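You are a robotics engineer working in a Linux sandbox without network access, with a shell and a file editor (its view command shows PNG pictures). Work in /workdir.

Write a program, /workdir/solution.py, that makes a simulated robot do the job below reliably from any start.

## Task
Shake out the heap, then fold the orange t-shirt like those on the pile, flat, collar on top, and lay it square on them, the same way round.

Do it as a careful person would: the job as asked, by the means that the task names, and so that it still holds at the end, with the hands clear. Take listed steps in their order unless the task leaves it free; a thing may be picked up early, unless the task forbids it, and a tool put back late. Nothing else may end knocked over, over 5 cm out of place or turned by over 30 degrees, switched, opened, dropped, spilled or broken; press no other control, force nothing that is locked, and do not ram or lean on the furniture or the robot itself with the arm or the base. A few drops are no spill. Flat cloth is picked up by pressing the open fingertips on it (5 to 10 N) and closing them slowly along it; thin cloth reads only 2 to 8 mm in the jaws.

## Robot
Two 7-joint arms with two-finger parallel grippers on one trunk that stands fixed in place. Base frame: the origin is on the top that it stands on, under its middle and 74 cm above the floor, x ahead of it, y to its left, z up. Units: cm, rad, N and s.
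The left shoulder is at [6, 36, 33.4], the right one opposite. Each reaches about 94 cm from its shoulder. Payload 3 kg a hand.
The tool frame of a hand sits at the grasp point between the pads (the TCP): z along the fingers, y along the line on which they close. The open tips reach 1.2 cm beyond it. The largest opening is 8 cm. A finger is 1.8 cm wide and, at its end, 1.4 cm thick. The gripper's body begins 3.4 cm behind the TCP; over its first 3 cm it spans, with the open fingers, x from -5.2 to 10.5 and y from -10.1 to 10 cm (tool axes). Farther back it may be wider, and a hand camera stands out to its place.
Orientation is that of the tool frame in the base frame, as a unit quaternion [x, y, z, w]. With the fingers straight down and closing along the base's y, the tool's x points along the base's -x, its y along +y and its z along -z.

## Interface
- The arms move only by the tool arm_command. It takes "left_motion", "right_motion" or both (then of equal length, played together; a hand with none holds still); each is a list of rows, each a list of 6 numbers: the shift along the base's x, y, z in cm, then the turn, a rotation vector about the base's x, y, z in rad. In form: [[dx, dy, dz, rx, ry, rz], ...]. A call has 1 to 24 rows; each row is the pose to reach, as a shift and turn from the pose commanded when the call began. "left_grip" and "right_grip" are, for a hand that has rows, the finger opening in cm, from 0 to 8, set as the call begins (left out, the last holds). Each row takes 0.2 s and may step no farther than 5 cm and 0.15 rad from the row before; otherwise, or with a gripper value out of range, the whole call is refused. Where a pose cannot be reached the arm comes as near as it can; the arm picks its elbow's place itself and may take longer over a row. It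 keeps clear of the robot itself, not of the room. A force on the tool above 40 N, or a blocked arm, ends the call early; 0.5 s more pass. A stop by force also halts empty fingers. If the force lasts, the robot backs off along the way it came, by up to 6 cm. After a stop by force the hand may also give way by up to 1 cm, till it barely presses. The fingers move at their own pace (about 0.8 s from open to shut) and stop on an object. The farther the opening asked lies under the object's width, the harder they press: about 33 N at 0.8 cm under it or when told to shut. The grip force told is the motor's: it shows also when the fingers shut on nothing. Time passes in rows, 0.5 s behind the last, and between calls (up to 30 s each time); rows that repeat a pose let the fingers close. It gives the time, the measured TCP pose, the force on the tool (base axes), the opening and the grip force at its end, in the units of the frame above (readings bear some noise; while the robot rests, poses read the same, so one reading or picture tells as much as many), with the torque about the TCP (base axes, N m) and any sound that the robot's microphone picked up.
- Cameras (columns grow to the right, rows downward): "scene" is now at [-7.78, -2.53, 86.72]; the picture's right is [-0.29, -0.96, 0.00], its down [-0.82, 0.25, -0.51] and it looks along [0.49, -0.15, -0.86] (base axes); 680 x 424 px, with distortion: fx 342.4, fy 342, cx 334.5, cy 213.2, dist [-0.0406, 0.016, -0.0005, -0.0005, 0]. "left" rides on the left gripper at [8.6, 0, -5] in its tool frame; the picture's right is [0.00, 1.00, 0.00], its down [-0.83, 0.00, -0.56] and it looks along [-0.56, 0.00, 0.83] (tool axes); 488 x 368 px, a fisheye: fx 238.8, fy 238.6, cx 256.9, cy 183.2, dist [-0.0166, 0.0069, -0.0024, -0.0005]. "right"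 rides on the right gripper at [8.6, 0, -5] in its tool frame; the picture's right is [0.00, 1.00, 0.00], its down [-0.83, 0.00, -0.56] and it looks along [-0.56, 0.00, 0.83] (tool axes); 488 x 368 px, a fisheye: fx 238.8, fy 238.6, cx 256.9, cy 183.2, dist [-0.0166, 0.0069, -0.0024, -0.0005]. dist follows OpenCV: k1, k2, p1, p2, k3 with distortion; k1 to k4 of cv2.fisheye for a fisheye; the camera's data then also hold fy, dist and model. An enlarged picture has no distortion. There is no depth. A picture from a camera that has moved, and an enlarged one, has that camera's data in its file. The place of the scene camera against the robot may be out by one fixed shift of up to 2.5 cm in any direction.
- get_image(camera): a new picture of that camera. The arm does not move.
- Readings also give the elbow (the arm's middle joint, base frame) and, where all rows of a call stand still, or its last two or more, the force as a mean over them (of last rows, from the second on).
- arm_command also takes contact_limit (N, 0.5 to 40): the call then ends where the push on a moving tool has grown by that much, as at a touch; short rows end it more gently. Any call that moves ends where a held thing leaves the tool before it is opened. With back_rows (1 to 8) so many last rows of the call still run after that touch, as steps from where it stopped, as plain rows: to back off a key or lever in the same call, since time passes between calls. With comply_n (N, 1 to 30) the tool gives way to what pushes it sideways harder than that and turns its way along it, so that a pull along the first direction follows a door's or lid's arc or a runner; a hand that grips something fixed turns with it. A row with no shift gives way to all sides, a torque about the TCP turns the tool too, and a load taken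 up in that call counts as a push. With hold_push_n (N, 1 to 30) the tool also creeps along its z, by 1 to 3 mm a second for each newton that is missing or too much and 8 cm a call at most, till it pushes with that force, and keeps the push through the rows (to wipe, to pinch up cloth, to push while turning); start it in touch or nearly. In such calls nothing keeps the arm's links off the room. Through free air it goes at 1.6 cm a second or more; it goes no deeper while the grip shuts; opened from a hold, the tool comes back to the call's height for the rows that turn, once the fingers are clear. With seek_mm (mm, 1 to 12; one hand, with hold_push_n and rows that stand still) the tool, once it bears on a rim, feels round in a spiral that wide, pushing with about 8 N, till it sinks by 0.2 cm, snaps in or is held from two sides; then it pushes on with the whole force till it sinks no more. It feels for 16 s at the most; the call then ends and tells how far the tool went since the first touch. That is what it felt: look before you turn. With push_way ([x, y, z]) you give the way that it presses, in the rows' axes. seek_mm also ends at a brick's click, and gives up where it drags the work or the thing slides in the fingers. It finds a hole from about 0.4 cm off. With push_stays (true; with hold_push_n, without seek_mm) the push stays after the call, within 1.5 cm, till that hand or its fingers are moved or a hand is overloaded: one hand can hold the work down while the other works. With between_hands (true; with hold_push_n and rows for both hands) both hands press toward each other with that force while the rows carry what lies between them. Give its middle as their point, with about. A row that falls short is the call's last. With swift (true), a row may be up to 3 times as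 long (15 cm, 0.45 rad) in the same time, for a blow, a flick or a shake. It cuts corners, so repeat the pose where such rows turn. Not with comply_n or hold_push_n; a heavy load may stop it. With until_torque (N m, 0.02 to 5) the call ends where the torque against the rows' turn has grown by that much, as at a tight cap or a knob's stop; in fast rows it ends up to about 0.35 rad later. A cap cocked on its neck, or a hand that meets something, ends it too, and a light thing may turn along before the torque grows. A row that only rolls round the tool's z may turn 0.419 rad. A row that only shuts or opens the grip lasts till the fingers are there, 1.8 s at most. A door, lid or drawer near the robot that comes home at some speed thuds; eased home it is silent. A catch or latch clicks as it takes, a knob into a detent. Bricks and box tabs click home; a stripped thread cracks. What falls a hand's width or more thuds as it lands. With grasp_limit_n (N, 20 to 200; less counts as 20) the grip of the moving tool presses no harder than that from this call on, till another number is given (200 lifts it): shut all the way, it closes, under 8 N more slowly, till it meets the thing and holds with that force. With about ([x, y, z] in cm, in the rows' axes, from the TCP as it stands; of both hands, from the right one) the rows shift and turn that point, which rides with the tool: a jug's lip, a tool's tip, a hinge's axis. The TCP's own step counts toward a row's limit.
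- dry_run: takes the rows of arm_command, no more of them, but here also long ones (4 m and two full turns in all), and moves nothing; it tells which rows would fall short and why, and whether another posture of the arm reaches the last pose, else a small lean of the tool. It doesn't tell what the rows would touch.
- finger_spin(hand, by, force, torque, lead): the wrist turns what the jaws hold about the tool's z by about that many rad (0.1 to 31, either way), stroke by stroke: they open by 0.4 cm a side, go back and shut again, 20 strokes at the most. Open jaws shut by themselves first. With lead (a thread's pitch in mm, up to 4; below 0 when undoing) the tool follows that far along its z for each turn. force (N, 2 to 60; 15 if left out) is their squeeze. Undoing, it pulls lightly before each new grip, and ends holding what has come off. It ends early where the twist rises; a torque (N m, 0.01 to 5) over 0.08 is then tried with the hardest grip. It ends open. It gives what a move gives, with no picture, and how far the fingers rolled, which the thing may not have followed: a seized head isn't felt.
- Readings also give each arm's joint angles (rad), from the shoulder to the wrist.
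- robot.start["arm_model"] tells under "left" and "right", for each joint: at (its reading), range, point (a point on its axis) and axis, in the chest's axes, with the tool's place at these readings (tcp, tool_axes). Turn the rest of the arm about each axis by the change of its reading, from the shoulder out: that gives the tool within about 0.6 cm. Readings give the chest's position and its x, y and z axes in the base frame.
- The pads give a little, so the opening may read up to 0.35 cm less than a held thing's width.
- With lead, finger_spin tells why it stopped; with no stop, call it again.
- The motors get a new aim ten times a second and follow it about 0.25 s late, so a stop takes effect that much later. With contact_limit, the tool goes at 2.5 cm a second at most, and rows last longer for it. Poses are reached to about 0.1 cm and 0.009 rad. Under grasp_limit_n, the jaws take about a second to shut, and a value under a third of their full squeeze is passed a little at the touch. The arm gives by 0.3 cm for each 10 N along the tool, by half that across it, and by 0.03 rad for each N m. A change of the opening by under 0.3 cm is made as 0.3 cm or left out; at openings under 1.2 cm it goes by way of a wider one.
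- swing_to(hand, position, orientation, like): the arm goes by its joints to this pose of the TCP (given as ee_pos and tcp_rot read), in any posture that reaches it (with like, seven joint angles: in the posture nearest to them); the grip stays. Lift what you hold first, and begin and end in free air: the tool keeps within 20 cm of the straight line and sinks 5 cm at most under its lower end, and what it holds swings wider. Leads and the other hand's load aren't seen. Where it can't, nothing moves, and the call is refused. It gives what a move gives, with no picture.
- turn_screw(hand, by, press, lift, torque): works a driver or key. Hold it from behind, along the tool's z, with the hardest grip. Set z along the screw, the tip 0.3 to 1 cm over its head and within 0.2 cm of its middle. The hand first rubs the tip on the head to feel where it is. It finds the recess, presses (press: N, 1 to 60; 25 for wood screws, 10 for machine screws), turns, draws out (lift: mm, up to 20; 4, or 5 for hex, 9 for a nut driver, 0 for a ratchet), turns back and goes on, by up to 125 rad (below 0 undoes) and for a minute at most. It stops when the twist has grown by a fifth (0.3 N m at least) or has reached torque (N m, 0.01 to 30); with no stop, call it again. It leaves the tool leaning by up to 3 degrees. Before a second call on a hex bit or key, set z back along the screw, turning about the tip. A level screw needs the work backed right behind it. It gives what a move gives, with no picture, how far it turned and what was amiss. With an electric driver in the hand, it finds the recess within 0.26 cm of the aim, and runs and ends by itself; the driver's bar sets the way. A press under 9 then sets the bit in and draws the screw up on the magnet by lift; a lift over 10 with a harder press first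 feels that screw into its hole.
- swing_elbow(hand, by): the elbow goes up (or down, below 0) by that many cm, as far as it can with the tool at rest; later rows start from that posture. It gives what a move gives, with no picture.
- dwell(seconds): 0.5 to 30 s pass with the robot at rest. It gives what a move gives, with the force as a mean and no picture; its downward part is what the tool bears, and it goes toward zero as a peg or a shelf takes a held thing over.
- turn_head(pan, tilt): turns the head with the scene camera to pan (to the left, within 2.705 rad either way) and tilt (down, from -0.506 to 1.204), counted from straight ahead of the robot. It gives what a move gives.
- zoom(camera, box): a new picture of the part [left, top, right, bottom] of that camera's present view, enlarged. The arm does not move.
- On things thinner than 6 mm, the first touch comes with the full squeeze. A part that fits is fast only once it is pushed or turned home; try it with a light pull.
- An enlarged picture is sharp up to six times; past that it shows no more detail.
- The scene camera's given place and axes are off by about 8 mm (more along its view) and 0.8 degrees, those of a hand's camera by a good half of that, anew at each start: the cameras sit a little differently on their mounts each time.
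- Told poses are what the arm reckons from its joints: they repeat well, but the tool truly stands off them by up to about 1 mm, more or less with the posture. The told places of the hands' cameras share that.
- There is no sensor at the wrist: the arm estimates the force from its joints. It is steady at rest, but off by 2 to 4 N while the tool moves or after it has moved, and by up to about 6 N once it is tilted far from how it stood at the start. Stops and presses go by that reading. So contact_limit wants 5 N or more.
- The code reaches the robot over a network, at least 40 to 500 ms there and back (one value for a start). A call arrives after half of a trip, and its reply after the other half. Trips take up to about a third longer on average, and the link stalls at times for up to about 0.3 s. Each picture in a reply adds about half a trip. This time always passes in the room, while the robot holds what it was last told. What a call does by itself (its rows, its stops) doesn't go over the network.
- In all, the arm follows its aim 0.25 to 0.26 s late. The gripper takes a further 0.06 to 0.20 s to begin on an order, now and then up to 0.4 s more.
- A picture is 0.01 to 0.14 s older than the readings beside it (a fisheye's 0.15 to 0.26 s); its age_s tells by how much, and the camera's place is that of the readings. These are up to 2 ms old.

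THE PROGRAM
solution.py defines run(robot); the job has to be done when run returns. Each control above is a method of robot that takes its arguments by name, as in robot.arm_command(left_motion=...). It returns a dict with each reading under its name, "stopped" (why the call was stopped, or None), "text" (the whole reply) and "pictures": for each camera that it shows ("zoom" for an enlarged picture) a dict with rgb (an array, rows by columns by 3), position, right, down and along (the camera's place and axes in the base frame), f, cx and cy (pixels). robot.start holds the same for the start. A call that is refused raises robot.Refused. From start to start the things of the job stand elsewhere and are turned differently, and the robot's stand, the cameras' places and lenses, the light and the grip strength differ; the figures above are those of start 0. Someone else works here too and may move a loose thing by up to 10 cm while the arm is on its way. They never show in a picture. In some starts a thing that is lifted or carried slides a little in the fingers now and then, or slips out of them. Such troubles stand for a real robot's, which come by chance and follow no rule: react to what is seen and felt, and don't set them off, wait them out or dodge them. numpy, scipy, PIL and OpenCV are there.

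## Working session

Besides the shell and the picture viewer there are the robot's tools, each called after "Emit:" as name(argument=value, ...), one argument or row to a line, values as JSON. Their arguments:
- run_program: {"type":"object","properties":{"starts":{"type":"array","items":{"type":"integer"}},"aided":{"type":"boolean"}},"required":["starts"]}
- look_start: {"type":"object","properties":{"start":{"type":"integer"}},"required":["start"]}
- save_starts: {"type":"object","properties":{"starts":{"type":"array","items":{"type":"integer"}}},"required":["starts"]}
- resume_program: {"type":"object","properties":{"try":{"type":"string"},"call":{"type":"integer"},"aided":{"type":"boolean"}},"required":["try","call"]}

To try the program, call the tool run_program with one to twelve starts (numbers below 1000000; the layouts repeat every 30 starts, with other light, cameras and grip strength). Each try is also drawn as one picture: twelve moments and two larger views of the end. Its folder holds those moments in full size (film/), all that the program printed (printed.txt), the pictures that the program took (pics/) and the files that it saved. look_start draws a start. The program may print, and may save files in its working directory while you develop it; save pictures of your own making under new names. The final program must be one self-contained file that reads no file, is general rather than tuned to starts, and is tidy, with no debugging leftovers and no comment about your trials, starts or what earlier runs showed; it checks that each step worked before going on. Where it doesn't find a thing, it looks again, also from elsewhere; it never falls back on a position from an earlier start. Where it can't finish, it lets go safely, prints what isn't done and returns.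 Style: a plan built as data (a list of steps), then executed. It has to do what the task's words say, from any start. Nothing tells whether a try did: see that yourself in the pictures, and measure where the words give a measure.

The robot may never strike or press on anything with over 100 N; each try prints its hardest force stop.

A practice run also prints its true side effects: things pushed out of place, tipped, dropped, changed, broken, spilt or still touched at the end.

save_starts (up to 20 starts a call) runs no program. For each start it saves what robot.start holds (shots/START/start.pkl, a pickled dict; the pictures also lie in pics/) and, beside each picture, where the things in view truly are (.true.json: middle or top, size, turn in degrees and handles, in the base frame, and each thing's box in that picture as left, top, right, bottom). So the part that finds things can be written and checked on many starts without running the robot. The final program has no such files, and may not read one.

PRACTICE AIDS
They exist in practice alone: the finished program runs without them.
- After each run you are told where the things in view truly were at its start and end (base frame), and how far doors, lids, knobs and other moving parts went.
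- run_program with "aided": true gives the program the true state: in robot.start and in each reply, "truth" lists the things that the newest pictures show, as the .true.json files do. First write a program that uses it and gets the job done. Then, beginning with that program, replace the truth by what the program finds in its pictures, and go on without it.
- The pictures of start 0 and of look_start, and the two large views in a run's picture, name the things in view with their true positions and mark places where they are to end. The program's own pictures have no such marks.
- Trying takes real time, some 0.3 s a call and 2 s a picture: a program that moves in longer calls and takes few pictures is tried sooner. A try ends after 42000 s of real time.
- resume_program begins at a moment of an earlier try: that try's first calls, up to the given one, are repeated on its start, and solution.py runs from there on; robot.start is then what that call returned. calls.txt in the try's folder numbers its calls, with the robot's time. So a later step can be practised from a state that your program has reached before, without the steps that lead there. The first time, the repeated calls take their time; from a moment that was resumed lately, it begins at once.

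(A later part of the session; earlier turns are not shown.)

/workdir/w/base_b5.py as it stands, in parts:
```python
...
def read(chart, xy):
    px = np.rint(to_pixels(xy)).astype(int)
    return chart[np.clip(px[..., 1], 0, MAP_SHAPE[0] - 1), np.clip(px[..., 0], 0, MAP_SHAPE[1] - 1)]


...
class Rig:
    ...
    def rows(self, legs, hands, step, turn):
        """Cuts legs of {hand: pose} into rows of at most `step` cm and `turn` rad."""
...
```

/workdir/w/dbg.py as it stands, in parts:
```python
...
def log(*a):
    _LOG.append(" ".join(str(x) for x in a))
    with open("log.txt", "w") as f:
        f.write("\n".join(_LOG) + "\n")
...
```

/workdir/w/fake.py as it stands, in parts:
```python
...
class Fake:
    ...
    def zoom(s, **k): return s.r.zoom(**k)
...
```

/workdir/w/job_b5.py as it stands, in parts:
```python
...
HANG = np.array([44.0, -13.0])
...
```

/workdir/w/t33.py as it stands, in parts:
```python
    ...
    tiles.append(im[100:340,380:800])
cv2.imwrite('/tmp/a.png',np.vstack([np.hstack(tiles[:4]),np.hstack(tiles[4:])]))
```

Emit:
run_program(
  starts=[54,55,56,57,58,59,30,31,32,33,34,35],
  aided=false,
)

```text
start 54: the program ran to its end; ended at 237 s after 136 calls; force stops 0; side effects: none; picture: runs/019_start54/film.png
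truly, at the start (base frame, cm): orange t-shirt middle [40.9, -20.6, 2.7], its own corners (two of the hem, then the upper outer ends) [[41.9, -21.0, 0.1], [38.2, -16.4, 0.1], [35.9, -13.2, 0.2], [46.5, -27.9, 0.1]], the middle of its top edge [40.5, -9.9, 0.3], 24% lying open
truly, at the end (base frame, cm): orange t-shirt middle [32.9, 26.4, 6.4], its own corners (two of the hem, then the upper outer ends) [[26.2, 18.8, 5.6], [24.8, 30.4, 5.3], [24.2, 32.3, 5.6], [27.9, 28.0, 7.1]], the middle of its top edge [21.1, 22.9, 4.9], 30% lying open
wall 4652

start 55: the program ran to its end; ended at 398 s after 234 calls; force stops 0; side effects: none; picture: runs/019_start55/film.png
truly, at the start (base frame, cm): orange t-shirt middle [39.2, -17.7, 2.7], its own corners (two of the hem, then the upper outer ends) [[38.5, -16.9, 0.1], [40.2, -22.6, 0.1], [41.2, -26.5, 0.2], [36.8, -8.9, 0.1]], the middle of its top edge [35.7, -27.8, 0.3], 24% lying open
truly, at the end (base frame, cm): orange t-shirt middle [31.6, 36.4, 6.3], its own corners (two of the hem, then the upper outer ends) [[23.5, 33.4, 5.5], [23.1, 41.8, 5.1], [29.3, 45.4, 5.5], [25.3, 31.5, 7.1]], the middle of its top edge [20.3, 38.5, 5.1], 29% lying open
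wall 7725

start 56: the program ran to its end; ended at 714 s after 365 calls; force stops 0; side effects: none; picture: runs/019_start56/film.png
truly, at the start (base frame, cm): orange t-shirt middle [38.2, -19.9, 2.7], its own corners (two of the hem, then the upper outer ends) [[37.5, -20.7, 0.1], [43.1, -18.8, 0.1], [46.9, -17.7, 0.2], [29.5, -22.7, 0.1]], the middle of its top edge [48.5, -23.1, 0.3], 25% lying open
truly, at the end (base frame, cm): orange t-shirt middle [36.4, 33.9, 6.3], its own corners (two of the hem, then the upper outer ends) [[28.3, 28.7, 5.5], [30.8, 37.2, 5.6], [29.7, 41.5, 5.2], [33.0, 36.8, 6.9]], the middle of its top edge [24.2, 33.0, 5.1], 30% lying open
Setback at 'spread the shirt and fold one side in': the shirt does not lie open.
Setback at 'spread the shirt and fold one side in': the shirt does not lie open.
wall 13085

start 57: the program ran to its end; ended at 265 s after 141 calls; force stops 0; side effects: none; picture: runs/019_start57/film.png
truly, at the start (base frame, cm): orange t-shirt middle [40.7, -17.9, 2.7], its own corners (two of the hem, then the upper outer ends) [[40.8, -16.8, 0.1], [37.5, -21.6, 0.1], [35.1, -24.9, 0.2], [46.0, -10.4, 0.1]], the middle of its top edge [30.6, -21.5, 0.3], 24% lying open
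truly, at the end (base frame, cm): orange t-shirt middle [37.8, 32.6, 6.4], its own corners (two of the hem, then the upper outer ends) [[33.7, 25.3, 5.9], [32.7, 39.4, 5.3], [30.5, 39.5, 5.3], [33.5, 34.4, 5.1]], the middle of its top edge [24.1, 32.5, 3.7], 33% lying open
wall 5796

start 58: the program ran to its end; ended at 264 s after 154 calls; force stops 0; side effects: none; picture: runs/019_start58/film.png
truly, at the start (base frame, cm): orange t-shirt middle [41.4, -20.0, 2.7], its own corners (two of the hem, then the upper outer ends) [[42.4, -19.9, 0.1], [37.1, -17.4, 0.1], [33.6, -15.5, 0.2], [49.6, -24.1, 0.1]], the middle of its top edge [36.3, -10.5, 0.3], 25% lying open
truly, at the end (base frame, cm): orange t-shirt middle [38.2, 30.0, 6.3], its own corners (two of the hem, then the upper outer ends) [[32.9, 22.7, 5.9], [29.8, 32.0, 6.2], [30.1, 36.3, 5.6], [33.0, 29.2, 6.7]], the middle of its top edge [27.0, 26.5, 5.1], 30% lying open
wall 6207

start 59: the program ran to its end; ended at 231 s after 136 calls; force stops 0; side effects: none; picture: runs/019_start59/film.png
truly, at the start (base frame, cm): orange t-shirt middle [40.4, -20.2, 2.8], its own corners (two of the hem, then the upper outer ends) [[44.6, -25.3, 0.2], [47.1, -16.4, 0.2], [46.1, -12.5, 0.1], [39.4, -29.5, 0.1]], the middle of its top edge [33.4, -12.8, 0.2], 20% lying open
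truly, at the end (base frame, cm): orange t-shirt middle [32.1, 27.6, 6.5], its own corners (two of the hem, then the upper outer ends) [[25.4, 21.0, 6.0], [25.6, 29.7, 5.4], [24.6, 33.6, 5.1], [24.2, 27.0, 5.9]], the middle of its top edge [20.9, 24.1, 3.8], 29% lying open
wall 5050

start 30: the program ran to its end; ended at 229 s after 118 calls; force stops 0; side effects: none; picture: runs/019_start30/film.png
truly, at the start (base frame, cm): orange t-shirt middle [39.4, -17.6, 2.7], its own corners (two of the hem, then the upper outer ends) [[38.8, -16.8, 0.1], [39.7, -22.6, 0.1], [40.3, -26.6, 0.2], [38.2, -8.5, 0.1]], the middle of its top edge [34.6, -27.2, 0.3], 24% lying open
truly, at the end (base frame, cm): orange t-shirt middle [35.4, 33.6, 6.4], its own corners (two of the hem, then the upper outer ends) [[26.1, 28.0, 5.6], [29.3, 39.3, 6.0], [31.6, 42.6, 6.5], [35.2, 32.9, 5.4]], the middle of its top edge [23.3, 36.2, 5.2], 30% lying open
wall 5231

start 31: the program ran to its end; ended at 346 s after 192 calls; force stops 0; side effects: none; picture: runs/019_start31/film.png
truly, at the start (base frame, cm): orange t-shirt middle [40.8, -19.8, 2.8], its own corners (two of the hem, then the upper outer ends) [[46.9, -22.1, 0.2], [44.7, -13.1, 0.2], [41.9, -10.2, 0.1], [44.5, -28.3, 0.1]], the middle of its top edge [31.0, -16.9, 0.2], 20% lying open
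truly, at the end (base frame, cm): orange t-shirt middle [40.5, 29.5, 6.1], its own corners (two of the hem, then the upper outer ends) [[31.8, 20.9, 5.5], [33.2, 35.5, 6.1], [35.6, 36.5, 7.1], [37.4, 31.4, 7.5]], the middle of its top edge [28.6, 30.5, 5.1], 31% lying open
Setback: a grip lies off the table.
wall 6452

start 32: the program ran to its end; ended at 272 s after 155 calls; force stops 0; side effects: none; picture: runs/019_start32/film.png
truly, at the start (base frame, cm): orange t-shirt middle [40.7, -18.8, 2.8], its own corners (two of the hem, then the upper outer ends) [[46.1, -15.0, 0.2], [37.4, -11.8, 0.2], [33.5, -12.5, 0.1], [49.9, -20.4, 0.1]], the middle of its top edge [32.9, -25.3, 0.2], 20% lying open
truly, at the end (base frame, cm): orange t-shirt middle [31.6, 36.8, 6.4], its own corners (two of the hem, then the upper outer ends) [[26.3, 27.0, 5.2], [23.4, 40.0, 6.5], [24.7, 42.0, 6.9], [26.5, 37.7, 7.8]], the middle of its top edge [19.5, 34.1, 5.1], 30% lying open
wall 5751

start 33: the program ran to its end; ended at 740 s after 383 calls; force stops 0; side effects: none; picture: runs/019_start33/film.png
truly, at the start (base frame, cm): orange t-shirt middle [40.3, -18.3, 2.8], its own corners (two of the hem, then the upper outer ends) [[42.3, -12.1, 0.2], [33.5, -14.7, 0.2], [30.7, -17.6, 0.1], [48.6, -14.2, 0.1]], the middle of its top edge [37.8, -28.2, 0.2], 20% lying open
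truly, at the end (base frame, cm): orange t-shirt middle [32.3, -19.5, 1.1], its own corners (two of the hem, then the upper outer ends) [[28.9, -35.2, 4.4], [33.8, -26.7, 2.3], [27.8, -0.7, 1.3], [52.6, -25.6, 0.2]], the middle of its top edge [38.6, -4.0, 0.3], 51% lying open
Setback at 'lay it on the pile': it is not square on the pile.
Setback at 'spread the shirt and fold one side in': the shirt does not lie open.
wall 13227

start 34: the program ran to its end; ended at 858 s after 424 calls; force stops 0; side effects: none; picture: runs/019_start34/film.png
truly, at the start (base frame, cm): orange t-shirt middle [38.8, -19.0, 2.8], its own corners (two of the hem, then the upper outer ends) [[32.3, -17.9, 0.2], [36.2, -26.3, 0.2], [39.4, -28.6, 0.1], [33.5, -11.3, 0.1]], the middle of its top edge [48.9, -20.0, 0.2], 20% lying open
truly, at the end (base frame, cm): orange t-shirt middle [37.5, 36.6, 6.4], its own corners (two of the hem, then the upper outer ends) [[32.7, 29.5, 6.0], [29.7, 37.5, 5.4], [28.4, 40.9, 7.0], [35.2, 37.5, 6.7]], the middle of its top edge [26.7, 30.4, 5.1], 30% lying open
Setback at 'lay it on the pile': it is not square on the pile.
wall 14314

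start 35: the program ran to its end; ended at 700 s after 414 calls; force stops 0; side effects: none; picture: runs/019_start35/film.png
truly, at the start (base frame, cm): orange t-shirt middle [40.1, -20.3, 2.8], its own corners (two of the hem, then the upper outer ends) [[42.8, -26.3, 0.2], [47.6, -18.5, 0.2], [47.7, -14.4, 0.1], [36.7, -29.0, 0.1]], the middle of its top edge [35.3, -11.3, 0.2], 20% lying open
truly, at the end (base frame, cm): orange t-shirt middle [30.8, 24.7, 6.4], its own corners (two of the hem, then the upper outer ends) [[23.4, 22.8, 5.1], [26.0, 32.1, 5.1], [26.5, 33.9, 5.2], [25.2, 27.1, 7.5]], the middle of its top edge [18.2, 26.2, 4.4], 30% lying open
Setback at 'spread the shirt and fold one side in': the shirt does not lie open.
wall 13213
```

```bash
cd /workdir; for s in 54 55 56 57 58 59 30 31 32 33 34 35; do echo "== $s"; grep -E "^(MEASURE|DONE|PLACE|TROUBLE|END|pile)|OFF" runs/019_start$s/log.txt | cut -c1-120 | awk '/^pile/{p=$0; next} /^PLACE/{print p; next} {print}'; done; python3 - <<'E'
import cv2,glob,numpy as np
T=[]
for s in (54,55,56,57,58,59,30,31,32,33,34,35):
    f=sorted(glob.glob(f'/workdir/runs/019_start{s}/pics/*zoom.png'))[-1]
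    im=cv2.imread(f); h,w=im.shape[:2]; im=cv2.resize(im,(480,400)); cv2.putText(im,str(s),(5,25),0,0.9,(255,255,255),2); T.append(im)
cv2.imwrite('/tmp/a.png',np.vstack([np.hstack(T[i:i+4]) for i in (0,4,8)]))
E
```

```text
== 54
MEASURE strip [ 42.8 -13.7] -96 17.9 x 42.8 fill 1.01 jut [0.4 1.3]
MEASURE packet [ 40.9 -18.9] -95 18.4 x 22.1 fill 1.01 jut [0.7 1.4]
pile [32.5 26.8] 4.5 18.1 x 21.5 way 10 print 25.2 fill 1.01 jut [0.3 0.8]
DONE print shift [ 0.9 -2.3] overhang [1.2 1.4] turn 1
== 55
MEASURE strip [43.  -7.9] -90 17.9 x 41.0 fill 0.99 jut [0.8 0.6]
MEASURE packet [ 43.6 -15.3] -87 18.6 x 20.9 fill 1.00 jut [0.5 0.7]
pile [30.1 35.4] 3.0 18.5 x 21.6 way 1 print 25.9 fill 1.01 jut [0.3 0.7]
DONE print shift [-0.3 -1.2] overhang [1.4 1.5] turn -5
== 56
TROUBLE the shirt does not lie open
  OFF {'left': [22.0, 1.0, 14.0, 9.0, 0.0, 0.0], 'right': [46.0, 5.0, 14.0, 155.0, 0.0, 0.0]} ['left hand out of reach, 
  OFF {'left': [24.0, -2.0, 14.0, -1.0, 0.0, 0.0], 'right': [51.0, 2.0, 14.0, 155.0, 0.0, 0.0]} ['left hand out of reach
TROUBLE the shirt does not lie open
MEASURE strip [ 43.1 -10.6] -94 17.7 x 42.1 fill 1.00 jut [0.5 1.3]
MEASURE packet [ 42.5 -19.1] -90 17.4 x 21.5 fill 1.01 jut [0.6 1.1]
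pile [36.  34.4] 4.0 18.2 x 21.3 way -2 print 26.1 fill 1.01 jut [0.2 1. ]
DONE print shift [ 0.9 -2.3] overhang [1.6 1.8] turn 1
== 57
MEASURE strip [ 43.3 -10.2] -93 19.0 x 42.9 fill 1.01 jut [0.2 1.1]
MEASURE packet [ 43.1 -18.1] -88 18.9 x 24.3 fill 1.01 jut [0.3 1.2]
pile [37.3 33. ] 4.75 18.6 x 22.5 way -1 print 19.4 fill 1.01 jut [0.6 1. ]
DONE print shift [-0.5 -3.1] overhang [1.1 2. ] turn 0
== 58
MEASURE strip [ 43.3 -10.5] -93 18.0 x 42.5 fill 1.01 jut [0.4 1.3]
MEASURE packet [ 42.8 -19.5] -86 18.3 x 21.9 fill 1.00 jut [0.5 1.3]
pile [36.6 30.5] 3.75 18.1 x 21.4 way 15 print 28.4 fill 1.01 jut [0.3 0.9]
DONE print shift [ 1.  -1.4] overhang [2.2 2. ] turn 2
== 59
MEASURE strip [ 42.6 -14.4] -92 16.8 x 43.2 fill 1.00 jut [0.7 1.1]
MEASURE packet [ 42.4 -19.8] -86 17.1 x 22.8 fill 1.01 jut [0.4 1.3]
pile [32.4 27. ] 4.25 18.3 x 21.7 way 11 print 25.4 fill 1.01 jut [0.4 0.7]
DONE print shift [-0.3 -3.9] overhang [1.3 1.7] turn 2
== 30
MEASURE strip [ 41.8 -10.4] -93 18.5 x 42.6 fill 1.00 jut [0.7 1.3]
MEASURE packet [ 40.6 -19.9] -87 19.5 x 22.7 fill 1.00 jut [0.5 1.2]
pile [34.6 33.9] 4.0 19.4 x 22.5 way -6 print 23.5 fill 1.00 jut [1.3 0.5]
DONE print shift [ 0.4 -2.5] overhang [0.8 1.4] turn -1
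== 31
TROUBLE a grip lies off the table
  OFF {'left': [22.0, -1.0, 14.0, 10.0, 0.0, 0.0], 'right': [49.0, 3.0, 14.0, 155.0, 0.0, 0.0]} ['left hand out of reach
MEASURE strip [42.1 -9.9] -96 19.2 x 42.3 fill 1.01 jut [0.6 1.3]
MEASURE packet [ 41.2 -18.5] -99 19.2 x 21.1 fill 1.00 jut [0.5 0.9]
pile [39.9 29.9] 4.5 18.2 x 21.5 way 0 print 24.3 fill 1.00 jut [0.3 0.9]
DONE print shift [ 1.  -1.6] overhang [1.8 1.4] turn -2
== 32
MEASURE strip [ 42.5 -11.3] -94 18.7 x 43.2 fill 1.00 jut [0.3 1.5]
MEASURE packet [ 42.4 -18.3] -94 19.4 x 22.3 fill 1.00 jut [0.6 1.1]
pile [30.2 37. ] 4.75 18.5 x 21.4 way 15 print 25.6 fill 1.01 jut [0.3 0.7]
DONE print shift [ 0.5 -1.4] overhang [2.  1.6] turn 1
== 33
MEASURE strip [43.7 -9. ] -93 18.3 x 40.6 fill 1.00 jut [0.6 1.2]
MEASURE packet [ 43.2 -16.5] -93 18.5 x 24.2 fill 1.01 jut [0.5 1.1]
pile [33.4 30.6] 4.25 18.2 x 21.6 way -24 print 25.2 fill 1.01 jut [0.3 0.9]
DONE print shift [-0.  -7.1] overhang [1.  3.4] turn -176
TROUBLE it is not square on the pile
TROUBLE the shirt does not lie open
END time
== 34
MEASURE strip [43.  -8.7] -89 18.0 x 42.2 fill 1.00 jut [1.  1.3]
MEASURE packet [ 43.3 -19. ] -89 18.1 x 20.9 fill 0.99 jut [0.9 1.2]
pile [35.6 35.7] 5.5 18.3 x 21.4 way 24 print 31.2 fill 1.01 jut [0.3 0.8]
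DONE print shift [1.3 1.9] overhang [2.4 2.6] turn 3
TROUBLE it is not square on the pile
MEASURE strip [ 43.4 -10.5] -93 18.0 x 43.7 fill 1.01 jut [0.3 1.2]
MEASURE packet [ 43.8 -19.2] -88 18.0 x 22.6 fill 1.00 jut [0.8 1. ]
pile [35.6 35.7] 5.5 18.3 x 21.4 way 24 print 31.1 fill 1.01 jut [0.3 0.8]
DONE print shift [ 0.5 -1.1] overhang [0.8 2.3] turn 2
== 35
TROUBLE the shirt does not lie open
MEASURE strip [ 43.3 -14.1] -91 17.5 x 43.7 fill 1.00 jut [0.3 1. ]
MEASURE packet [ 42.2 -19.7] -90 18.5 x 22.8 fill 1.00 jut [1.  1.1]
pile [30.7 25.8] 5.25 18.3 x 21.6 way -16 print 20.4 fill 1.01 jut [0.4 0.9]
DONE print shift [ 1.7 -2.7] overhang [1.6 1.6] turn 3
```

View /tmp/a.png

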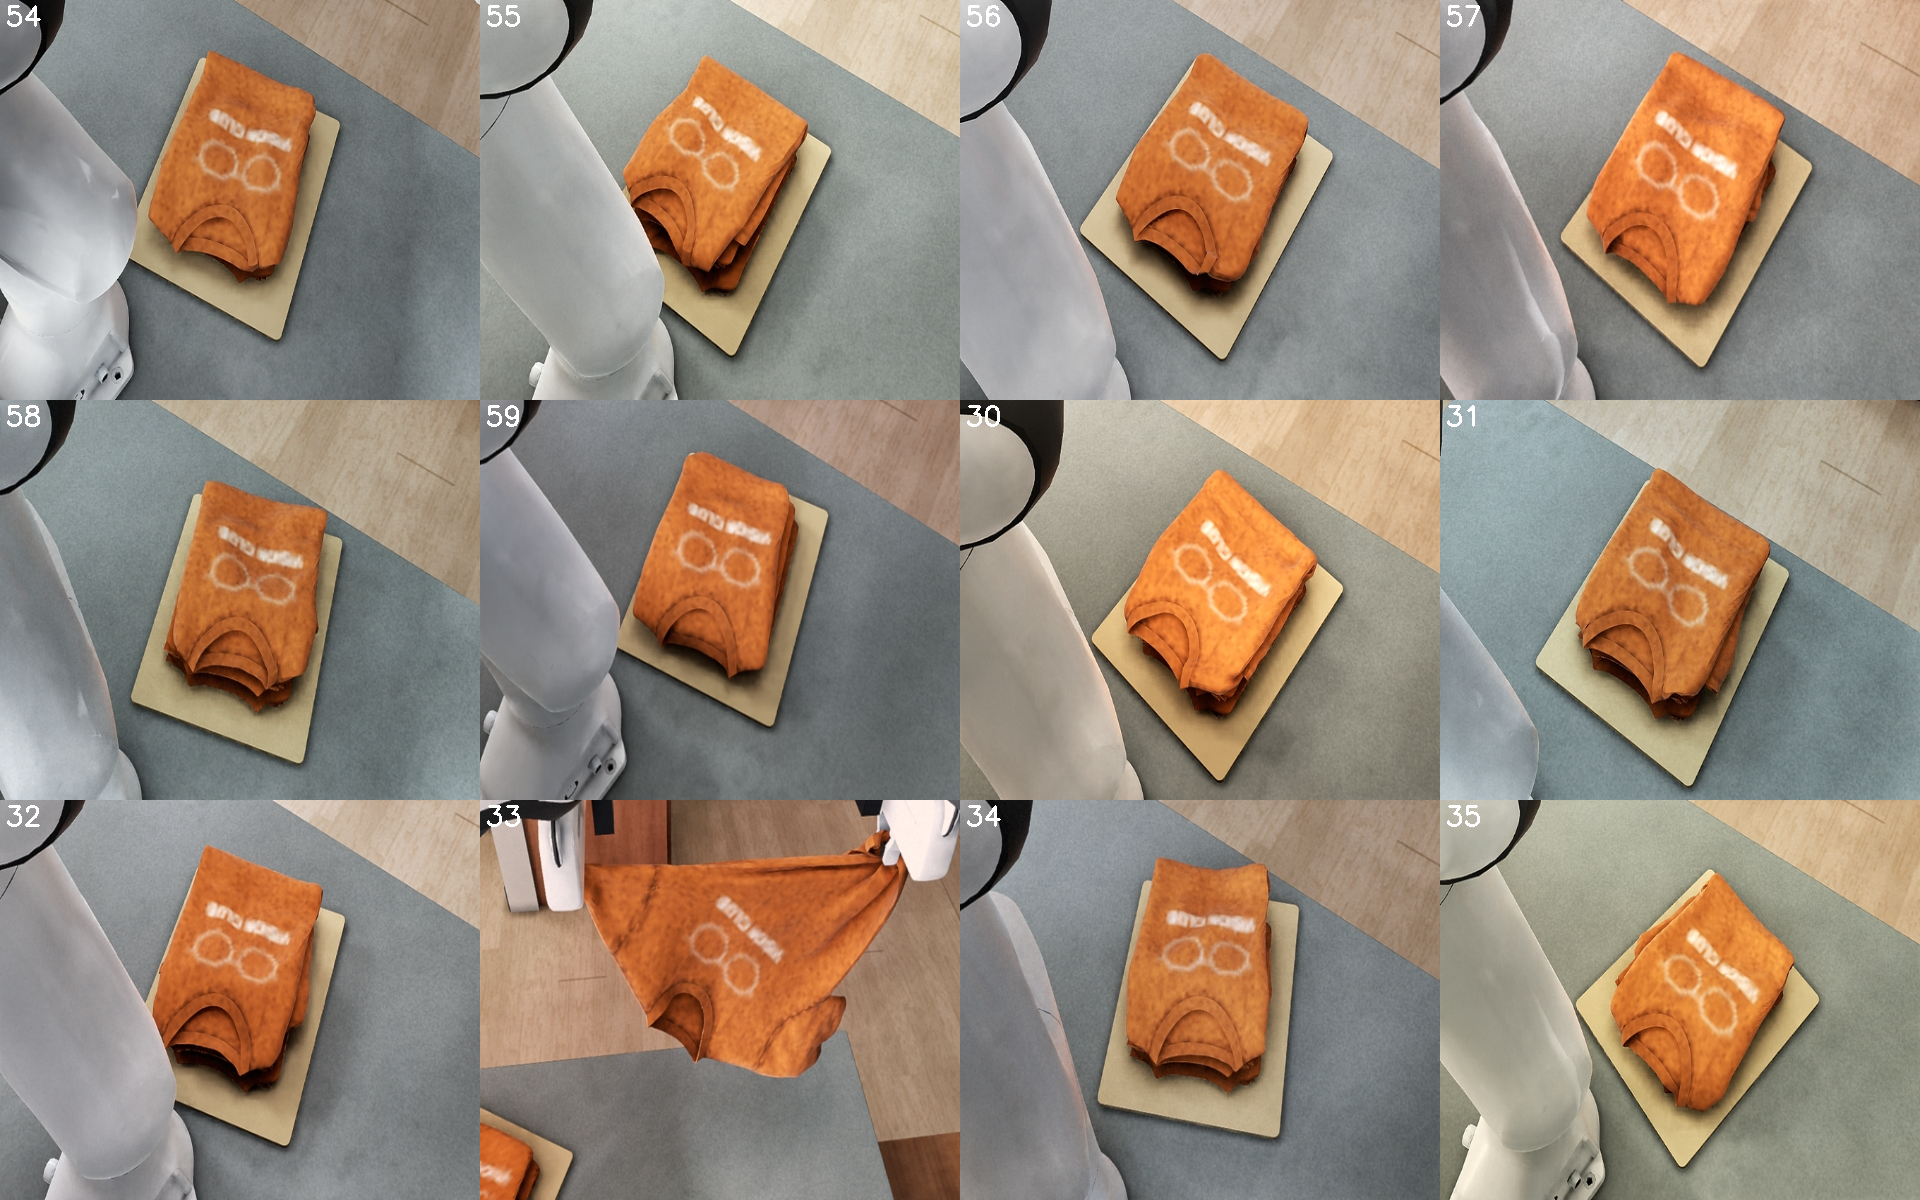

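```bash
cd /workdir; cat > w/stacks.py <<'E'
import cv2,glob,numpy as np,re,sys
run=sys.argv[1]; rows=[]
for s in sys.argv[2:]:
    d=f'/workdir/runs/{run}_start{s}/'; L=open(d+'log.txt').read().split('\n')
    last={}
    for i,l in enumerate(L):
        m=re.match(r'  show (\d+) (\w+)',l)
        if m:
            if m.group(2)=='pile': last['pile0']=last.get('pile')
            last[m.group(2)]=d+'d%02d_%s.png'%(int(m.group(1)),m.group(2))
        m=re.match(r'pile \[ *(\S+) +(\S+) *\]',l)
        if m: last['c0']=last.get('c'); last['c']=(float(m.group(1)),float(m.group(2)))
        m=re.match(r'MEASURE (\w+) \[ *(\S+) +(\S+) *\]',l)
        if m: last[m.group(1)+'c']=(float(m.group(2)),float(m.group(3)))
        if l.startswith('DONE'):
            def crop(f,c,w,h):
                im=cv2.copyMakeBorder(cv2.imread(f),200,200,200,200,0); u,v=int((62-c[1])*8)+200,int((70-c[0])*8)+200
                return im[v-h:v+h,u-w:u+w]
            t=[crop(last['strip'],last['stripc'],190,125),crop(last['packet'],last['packetc'],115,125),crop(last['pile0'],last['c0'],115,125),crop(last['pile'],last['c0'],115,125)]
            t=np.hstack([t[0],t[1],t[3]]).copy(); cv2.putText(t,s,(5,22),0,0.8,(255,255,255),2); rows.append(t)
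if len(rows)%2: rows.append(rows[0]*0)
cv2.imwrite('/tmp/a.png',np.vstack([np.hstack(rows[i:i+2]) for i in range(0,len(rows),2)]))
E
python3 w/stacks.py 019 54 55 56 57 58 59 30 31 32 33 34 35
```

```text
(no output)
```

View /tmp/a.png

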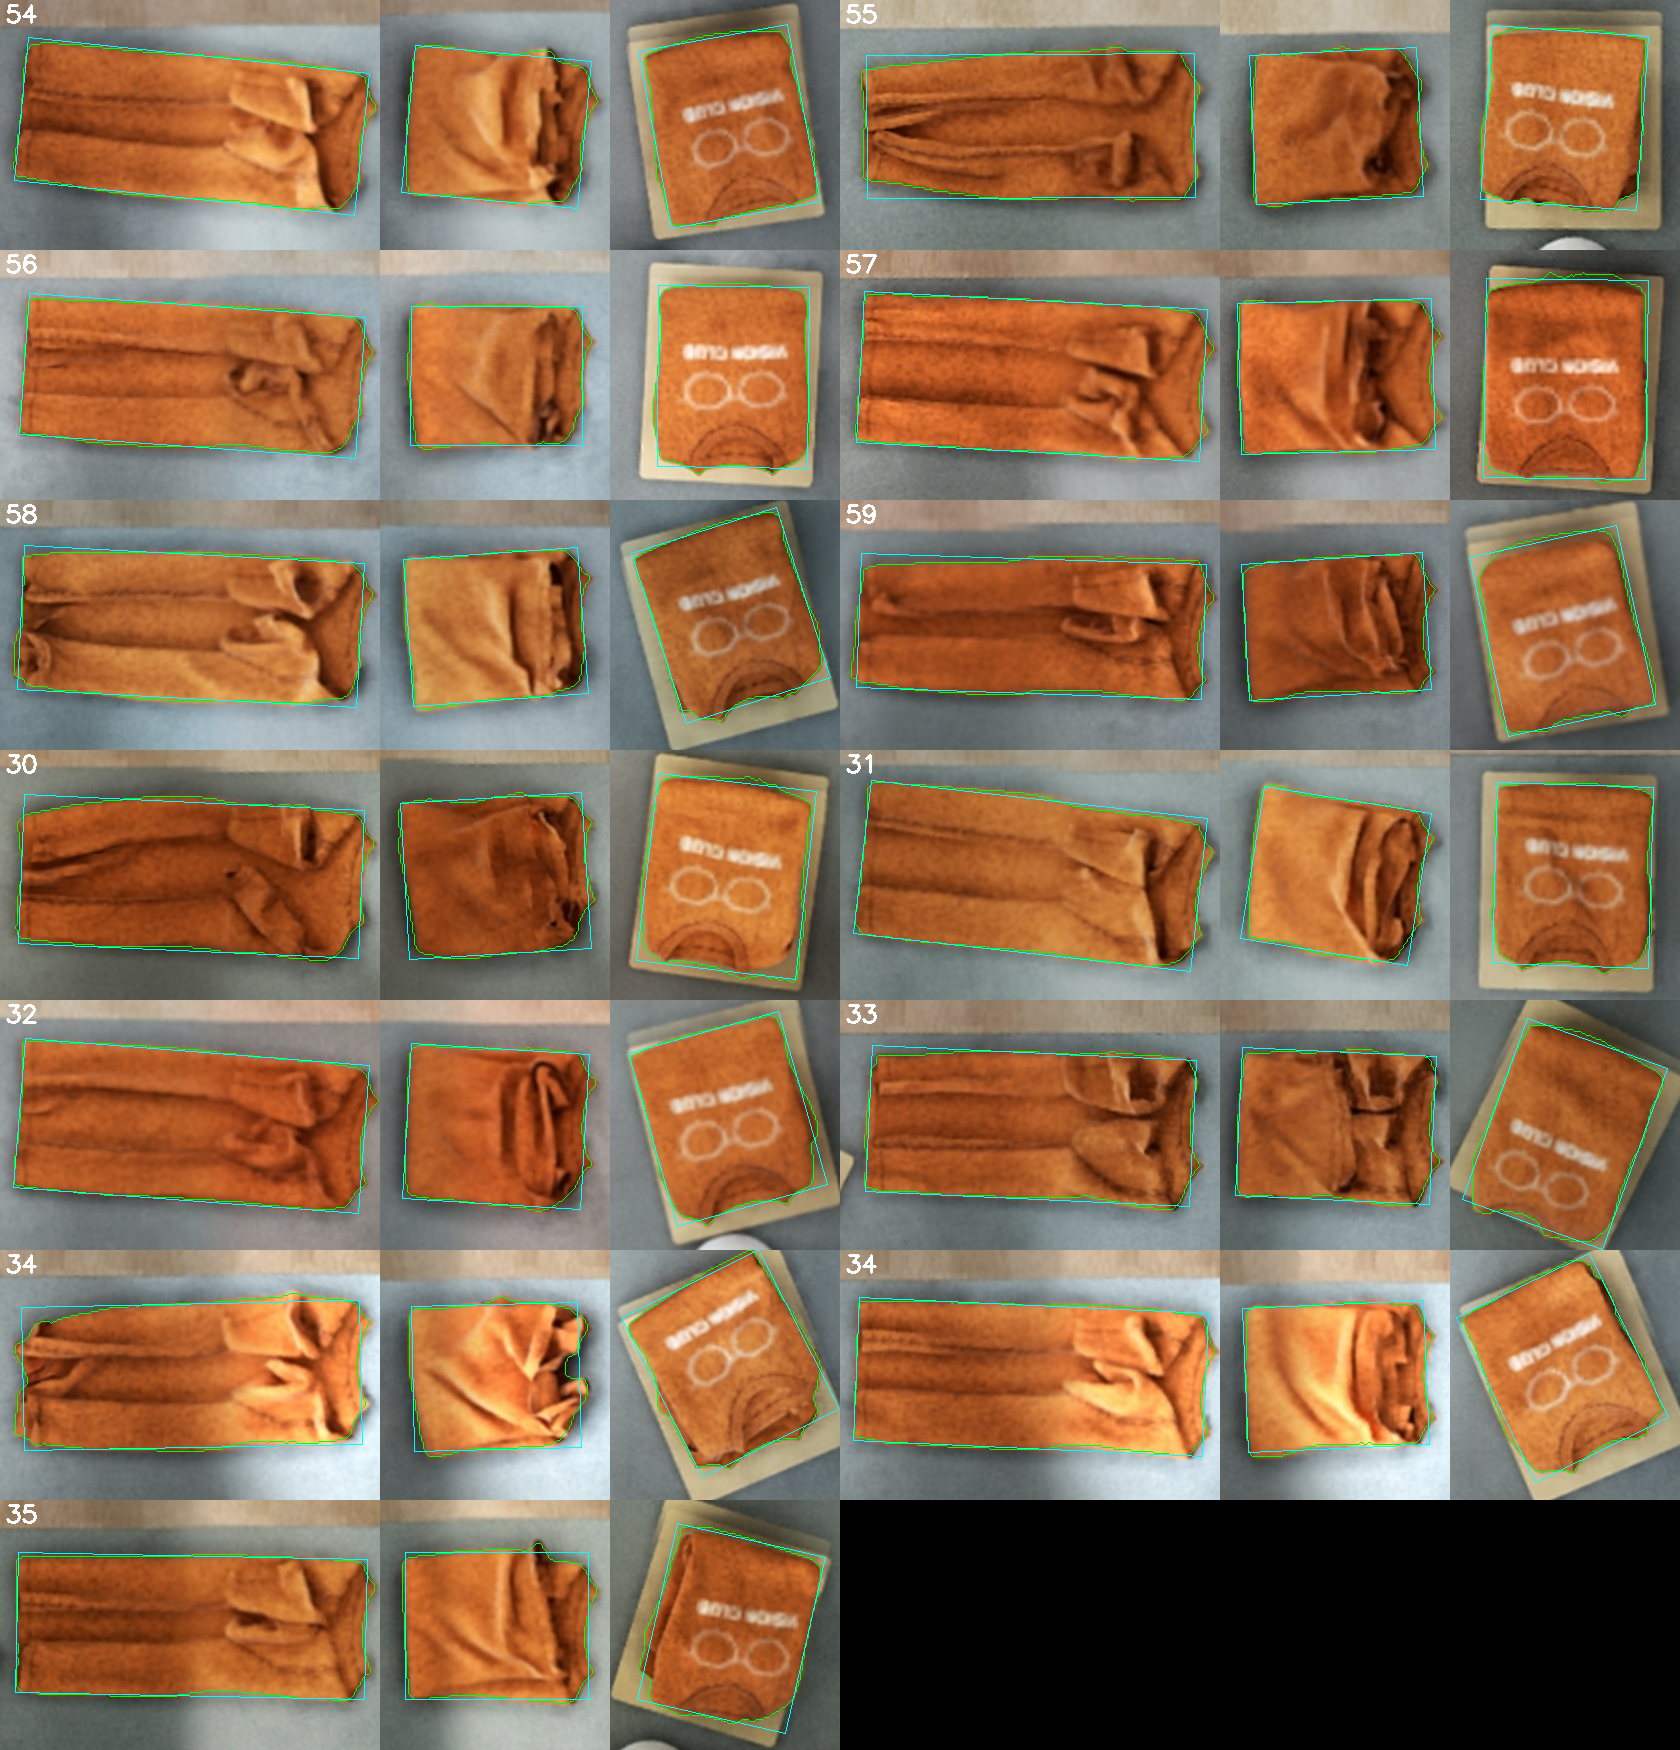

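```bash
cd /workdir; ls runs/019_start35/film | tail -4; python3 -c "
import cv2,glob
for f in sorted(glob.glob('runs/019_start35/film/*'))[-3:]+['runs/019_start35/film.png']: print(f,cv2.imread(f).shape)"
```

```text
08_389s.png
09_544s.png
10_638s.png
11_700s.png
runs/019_start35/film/09_544s.png (400, 640, 3)
runs/019_start35/film/10_638s.png (400, 640, 3)
runs/019_start35/film/11_700s.png (400, 640, 3)
runs/019_start35/film.png (1000, 1280, 3)
```

View /workdir/runs/019_start35/film.png

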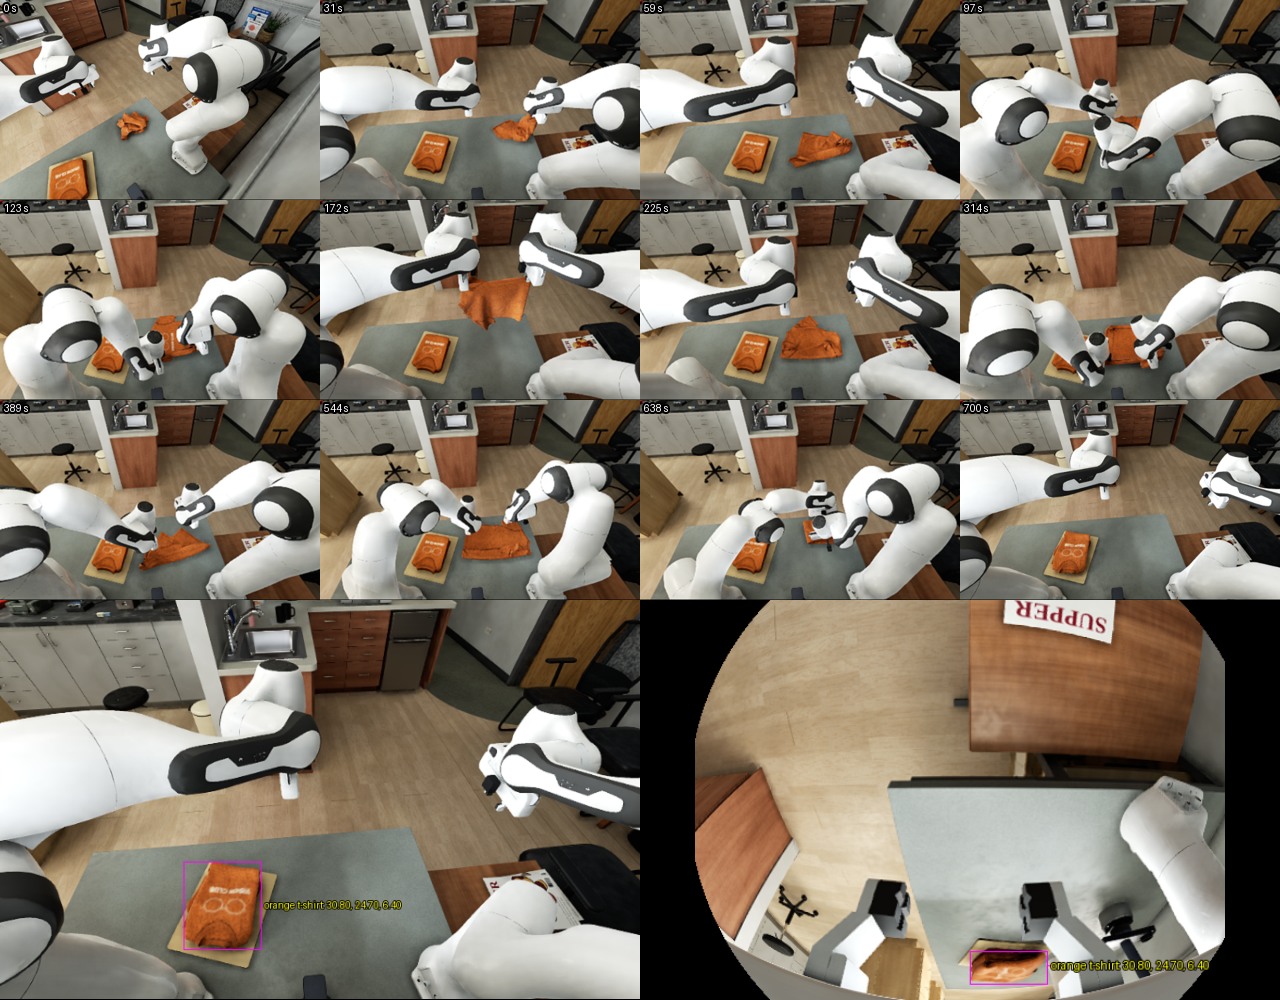

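```bash
cd /workdir; cat > w/rounds.sh <<'E'
run=$1; shift
for s in "$@"; do echo -n "== $s"; grep -E "^(ROUND|options|TAUT|HANG|LAY|TROUBLE|STEP shake|STEP fold the|folded)" runs/${run}_start$s/log.txt | awk '/^ROUND/{printf "\n%s a%s m%s |",$2,$4,$6; next} /^folded/{ if ($3=="True") {sub(/.*cover/,"cover"); gsub(/ +/," "); printf " %s |",$0}; next} /^options/{printf " %s %s |",$2,$3; next} /^TAUT/{printf " s%s",$2; next} /^HANG/{printf " f%s p%s hl%s",$3,$5,$7; next} /^LAY/{printf " -> %s", ($2=="True")?$3:"flat"; next} {printf "\n%s",substr($0,1,50)}'; echo; done
E
bash w/rounds.sh 019 56 35 33 34 55 31; python3 w/rows.py /tmp/a.png 019 150 'pair|face' 56 35 2>&1 | tail -1; cat w/rows.py
```

```text
== 56
STEP shake out the heap s46.3 f7.7 p0 hl0.0 -> flat
t=73 a0.24 m42 |
TROUBLE the shirt does not lie open
STEP shake out the heap s41.9 f9.3 p0 hl0.0 -> flat
t=143 a0.39 m52 | [(4.2, None, | s29.5 f44.7 p0 hl-16.6 -> right
t=179 a0.49 m47 | [(8.5, 'left', | s31.7 f29.0 p28 hl0.0 -> flat
t=219 a0.72 m59 | [(3.9, None, | s28.2 f48.3 p0 hl0.0 -> flat
t=264 a0.75 m69 | [(7.1, 'left', | s30.5 f36.9 p39 hl21.2 -> left
t=307 a0.68 m62 | cover 0.91 off [-2.5 -1.8 -1.2 -0.6 -0.2 0.2 0.1 0.2 0.1 -0.2 -0.2] {'hem': 5.8, 'sleeve': 1.0, 'shoulder': 1.0} | [(3.5, None, | s38.8 f23.4 p0 hl0.0 -> flat
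t=339 a0.53 m73 | [(4.1, None, | s28.4 f38.8 p30 hl17.6 -> left
t=379 a0.66 m81 | cover 0.70 off [ 5.3 6. 6.2 6.1 6.3 5.9 6.4 6.6 6.4 1.8 -9.2] {'hem': 0.8, 'sleeve': 4.0} | [(6.6, 'left', | s26.2 f52.7 p0 hl0.0 -> flat
t=410 a0.66 m62 |
TROUBLE the shirt does not lie open
STEP shake out the heap s48.7 f17.0 p5 hl0.0 -> flat
t=479 a0.53 m77 | [(3.3, None, | s29.4 f44.7 p1 hl0.0 -> flat
t=514 a0.72 m65 | [(5.4, 'left', | s29.3 f42.6 p0 hl15.4 -> left
t=559 a0.63 m65 | [(11.5, 'left', | s34.5 f35.9 p21 hl27.6 -> left
t=594 a0.78 m97 | cover 1.00 off [ 0.4 0.7 0.9 0.8 0.7 0.5 0.4 -0.2 -0.5 -0.7 -0.7] {'hem': 0.5, 'sleeve': 0.3, 'shoulder': 0.4} |
STEP fold the other side in
== 35
STEP shake out the heap s40.2 f19.8 p0 hl0.0 -> flat
t=59 a0.44 m44 | [(3.0, None, | s30.0 f36.2 p0 hl2.3 -> left
t=93 a0.73 m60 | [(6.9, 'left', | s27.0 f33.7 p0 hl0.0 -> flat
t=130 a0.74 m64 | [(4.0, 'right', | s28.0 f42.2 p41 hl0.0 -> flat
t=157 a0.78 m65 | [(7.2, 'right', | s28.4 f35.1 p1 hl13.4 -> left
t=191 a0.67 m57 | [(5.4, 'right', | s32.8 f37.9 p64 hl2.5 -> left
t=224 a0.66 m49 | cover 0.63 off [6.4 6.4 6.5 6.7 6.7 6.5 6.2 5.7 6. 5.5 4.7] {'sleeve': 5.3} | [(5.9, 'right', | s27.8 f34.6 p0 hl0.0 -> flat
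t=257 a0.77 m68 | [(4.7, 'right', | s30.4 f41.5 p45 hl-20.9 -> right
t=287 a0.50 m41 | [(8.5, 'left', | s31.0 f32.8 p5 hl4.4 -> left
t=326 a0.68 m53 |
TROUBLE the shirt does not lie open
STEP shake out the heap s43.6 f24.5 p5 hl0.0 -> flat
t=385 a0.49 m49 | [(4.3, None, | s43.4 f29.8 p44 hl0.0 -> flat
t=417 a0.83 m73 | [(4.1, 'left', | s18.6 f57.6 p5 hl0.0 -> flat
t=444 a0.83 m74 | [(7.4, 'left', | s39.9 f29.5 p44 hl0.0 -> flat
t=476 a0.74 m77 | [(7.9, 'right', | s34.5 f39.4 p0 hl-10.8 -> right
t=503 a0.58 m52 | [(8.5, 'left', | s34.4 f37.4 p38 hl42.7 -> left
t=539 a0.78 m101 | cover 1.00 off [ 1.3 1.3 1.2 1.2 0.9 0.6 -0.6 -1.2 -1.5 -2.7 -3.5] {'hem': 0.4, 'sleeve': 0.1, 'shoulder': 0.9} | [(10.4, 'left', | s34.4 f40.4 p0 hl4.0 -> left
t=566 a0.83 m105 | [(11.5, 'left', | s35.2 f37.5 p20 hl25.9 -> left
t=600 a0.83 m103 | cover 1.00 off [0.5 0.7 0.9 1. 1. 1. 0.4 0.3 0.5 0.7 0.9] {'hem': 0.5, 'sleeve': 0.3, 'shoulder': 0.9} |
STEP fold the other side in
== 33
STEP shake out the heap s40.4 f14.1 p0 hl0.0 -> flat
t=68 a0.43 m69 | [(4.3, None, | s36.7 f30.1 p30 hl17.2 -> left
t=103 a0.73 m75 | cover 0.99 off [-1.3 -1. -0.8 -0.8 -0.8 -0.5 -0.5 -0.8 -0.3 0.2 0.2] {'hem': 2.3, 'sleeve': 0.2, 'shoulder': 0.1} |
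STEP fold the other side in
TROUBLE it is not square on the pile
STEP shake out the heap s46.3 f21.9 p0 hl0.0 -> flat
t=336 a0.65 m85 | [(5.1, None, | s30.0 f39.0 p39 hl-5.0 -> left
t=372 a0.77 m61 | cover 0.86 off [ 6.1 6.2 6.5 6.6 6.6 6.5 6.5 5.9 5.3 0. -4.5] {'hem': 4.3, 'sleeve': 4.3} | [(7.1, 'left', | s27.2 f41.3 p3 hl0.0 -> flat
t=411 a0.70 m64 | [(3.6, None, | s30.8 f23.5 p3 hl0.0 -> flat
t=448 a0.68 m75 | [(3.0, None, | s24.7 f36.4 p31 hl0.0 -> flat
t=481 a0.65 m67 | [(3.8, None, | s29.3 f34.5 p24 hl-14.9 -> right
t=519 a0.43 m56 | [(8.5, 'left', | s29.0 f36.6 p1 hl8.2 -> left
t=563 a0.53 m44 | [(4.7, None, | s46.1 f18.8 p37 hl0.0 -> flat
t=599 a0.56 m76 | [(7.4, 'right', | s33.8 f31.4 p8 hl-5.7 -> right
t=633 a0.44 m54 | [(8.5, 'left', | s30.8 f25.6 p54 hl0.0 -> flat
t=673 a0.66 m48 |
TROUBLE the shirt does not lie open
STEP shake out the heap s39.2 f25.9 p40 hl0.0 -> flat
t=738 a0.51 m61 |
== 34
STEP shake out the heap s44.7 f16.2 p0 hl0.0 -> flat
t=76 a0.47 m50 | [(4.5, None, | s27.1 f47.2 p11 hl0.0 -> flat
t=110 a0.68 m58 | [(4.9, None, | s33.3 f29.6 p0 hl0.0 -> flat
t=153 a0.83 m70 | [(5.5, 'right', | s32.7 f36.5 p48 hl-28.7 -> right
t=187 a0.55 m39 | [(8.5, 'left', | s34.3 f32.3 p0 hl12.4 -> left
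t=234 a0.74 m97 | [(11.1, 'left', | s35.1 f38.0 p57 hl10.7 -> left
t=268 a0.81 m96 | cover 1.00 off [-0.9 0. 0.4 0.8 1.1 1.3 1.3 0.9 0.4 0.5 0.6] {'hem': 1.4, 'sleeve': 0.5, 'shoulder': 1.5} |
STEP fold the other side in
TROUBLE it is not square on the pile
STEP shake out the heap s46.9 f31.3 p62 hl0.0 -> flat
t=513 a0.57 m76 | [(3.0, None, | s30.7 f39.2 p0 hl0.0 -> flat
t=547 a0.78 m65 | [(6.7, 'left', | s29.3 f41.9 p58 hl1.4 -> left
t=589 a0.72 m43 | cover 0.71 off [6.2 6.6 6.7 6.8 6.6 6.4 6.1 5.8 5.5 5.2 4.4] {'sleeve': 4.2} | [(7.3, 'left', | s34.4 f37.9 p7 hl8.7 -> left
t=624 a0.83 m102 | [(11.3, 'left', | s35.5 f36.7 p39 hl23.6 -> left
t=658 a0.81 m100 | [(11.2, 'left', | s35.6 f36.7 p0 hl4.9 -> left
t=691 a0.80 m102 | [(11.3, 'left', | s35.0 f36.3 p25 hl20.8 -> left
t=724 a0.81 m103 | cover 0.99 off [ 0.3 0.5 0.7 0.8 0.8 0.7 0.4 -0.1 -0.6 -0.6 -0.7] {'hem': 0.7, 'sleeve': 0.6, 'shoulder': 1.3} |
STEP fold the other side in
== 55
STEP shake out the heap s39.4 f16.7 p5 hl0.0 -> flat
t=62 a0.62 m84 | [(4.2, None, | s29.4 f35.3 p22 hl2.0 -> left
t=94 a0.76 m50 | cover 0.86 off [ 5.7 6. 6.2 6.5 6.5 6.7 6.7 6.7 6.2 1.2 -8. ] {'hem': 3.1, 'sleeve': 4.0} | [(7.6, 'left', | s28.5 f34.4 p0 hl-12.7 -> right
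t=133 a0.49 m42 | [(8.5, 'left', | s27.3 f30.4 p33 hl0.0 -> flat
t=172 a0.77 m76 | [(5.4, 'right', | s27.6 f33.4 p1 hl0.0 -> flat
t=203 a0.73 m59 | [(2.1, None, | s36.8 f28.3 p27 hl0.0 -> flat
t=231 a0.63 m69 | [(9.3, 'right', | s34.5 f39.8 p1 hl-2.9 -> right
t=258 a0.46 m50 | [(8.5, 'left', | s31.3 f35.8 p31 hl20.9 -> left
t=297 a0.74 m81 | cover 1.00 off [-1.7 -1.3 -0.8 -0.4 0.1 0. -0. -0.4 -0.4 -0.2 -0.5] {'hem': 1.0, 'sleeve': 0.6, 'shoulder': 0.3} |
STEP fold the other side in
== 31
STEP shake out the heap s45.0 f19.3 p3 hl0.0 -> flat
t=67 a0.40 m61 | [(3.1, None, | s27.0 f53.8 p17 hl0.0 -> flat
t=110 a0.73 m78 | [(6.0, 'left', |
TROUBLE a grip lies off the table
t=127 a0.73 m78 | [(5.1, None, | s26.5 f54.5 p44 hl0.0 -> flat
t=168 a0.77 m66 | [(7.2, 'left', | s32.6 f44.3 p0 hl8.2 -> left
t=201 a0.65 m95 | [(11.7, 'left', | s35.1 f44.1 p48 hl23.8 -> left
t=231 a0.81 m104 | cover 1.00 off [1.2 1.2 1.2 1.1 1. 0.9 0.9 1.1 1.2 1.3 1.2] {'hem': 0.2, 'sleeve': 0.1, 'shoulder': 0.2} |
STEP fold the other side in
import sys,glob,cv2,numpy as np,re
# rows.py out.png run size pattern starts...
out,run,size,pat=sys.argv[1:5]; size=int(size); rows=[]
for s in sys.argv[5:]:
    ims=[];last=None
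    for f in sorted(glob.glob(f'/workdir/runs/{run}_start{s}/d*_*.png'),key=lambda f:int(re.search(r'/d(\d+)_',f).group(1))):
        if not re.search(pat,f.split('/')[-1]): continue
        im=cv2.imread(f)
        if im.shape[0]==576: im=im[60:500,330:860]
        im=cv2.resize(im,(int(size*1.2),size),interpolation=cv2.INTER_AREA)
        cv2.putText(im,s+':'+f.split('/')[-1][1:-4],(3,14),0,0.5,(255,255,255),2);cv2.putText(im,s+':'+f.split('/')[-1][1:-4],(3,14),0,0.5,(0,0,0),1)
        ims.append(im)
    rows.append(ims[:max(1,int(2000//(size*1.2)))])
n=max(map(len,rows))
cv2.imwrite(out,np.vstack([np.hstack(r+[np.zeros_like(rows[0][0])]*(n-len(r))) for r in rows]))
```

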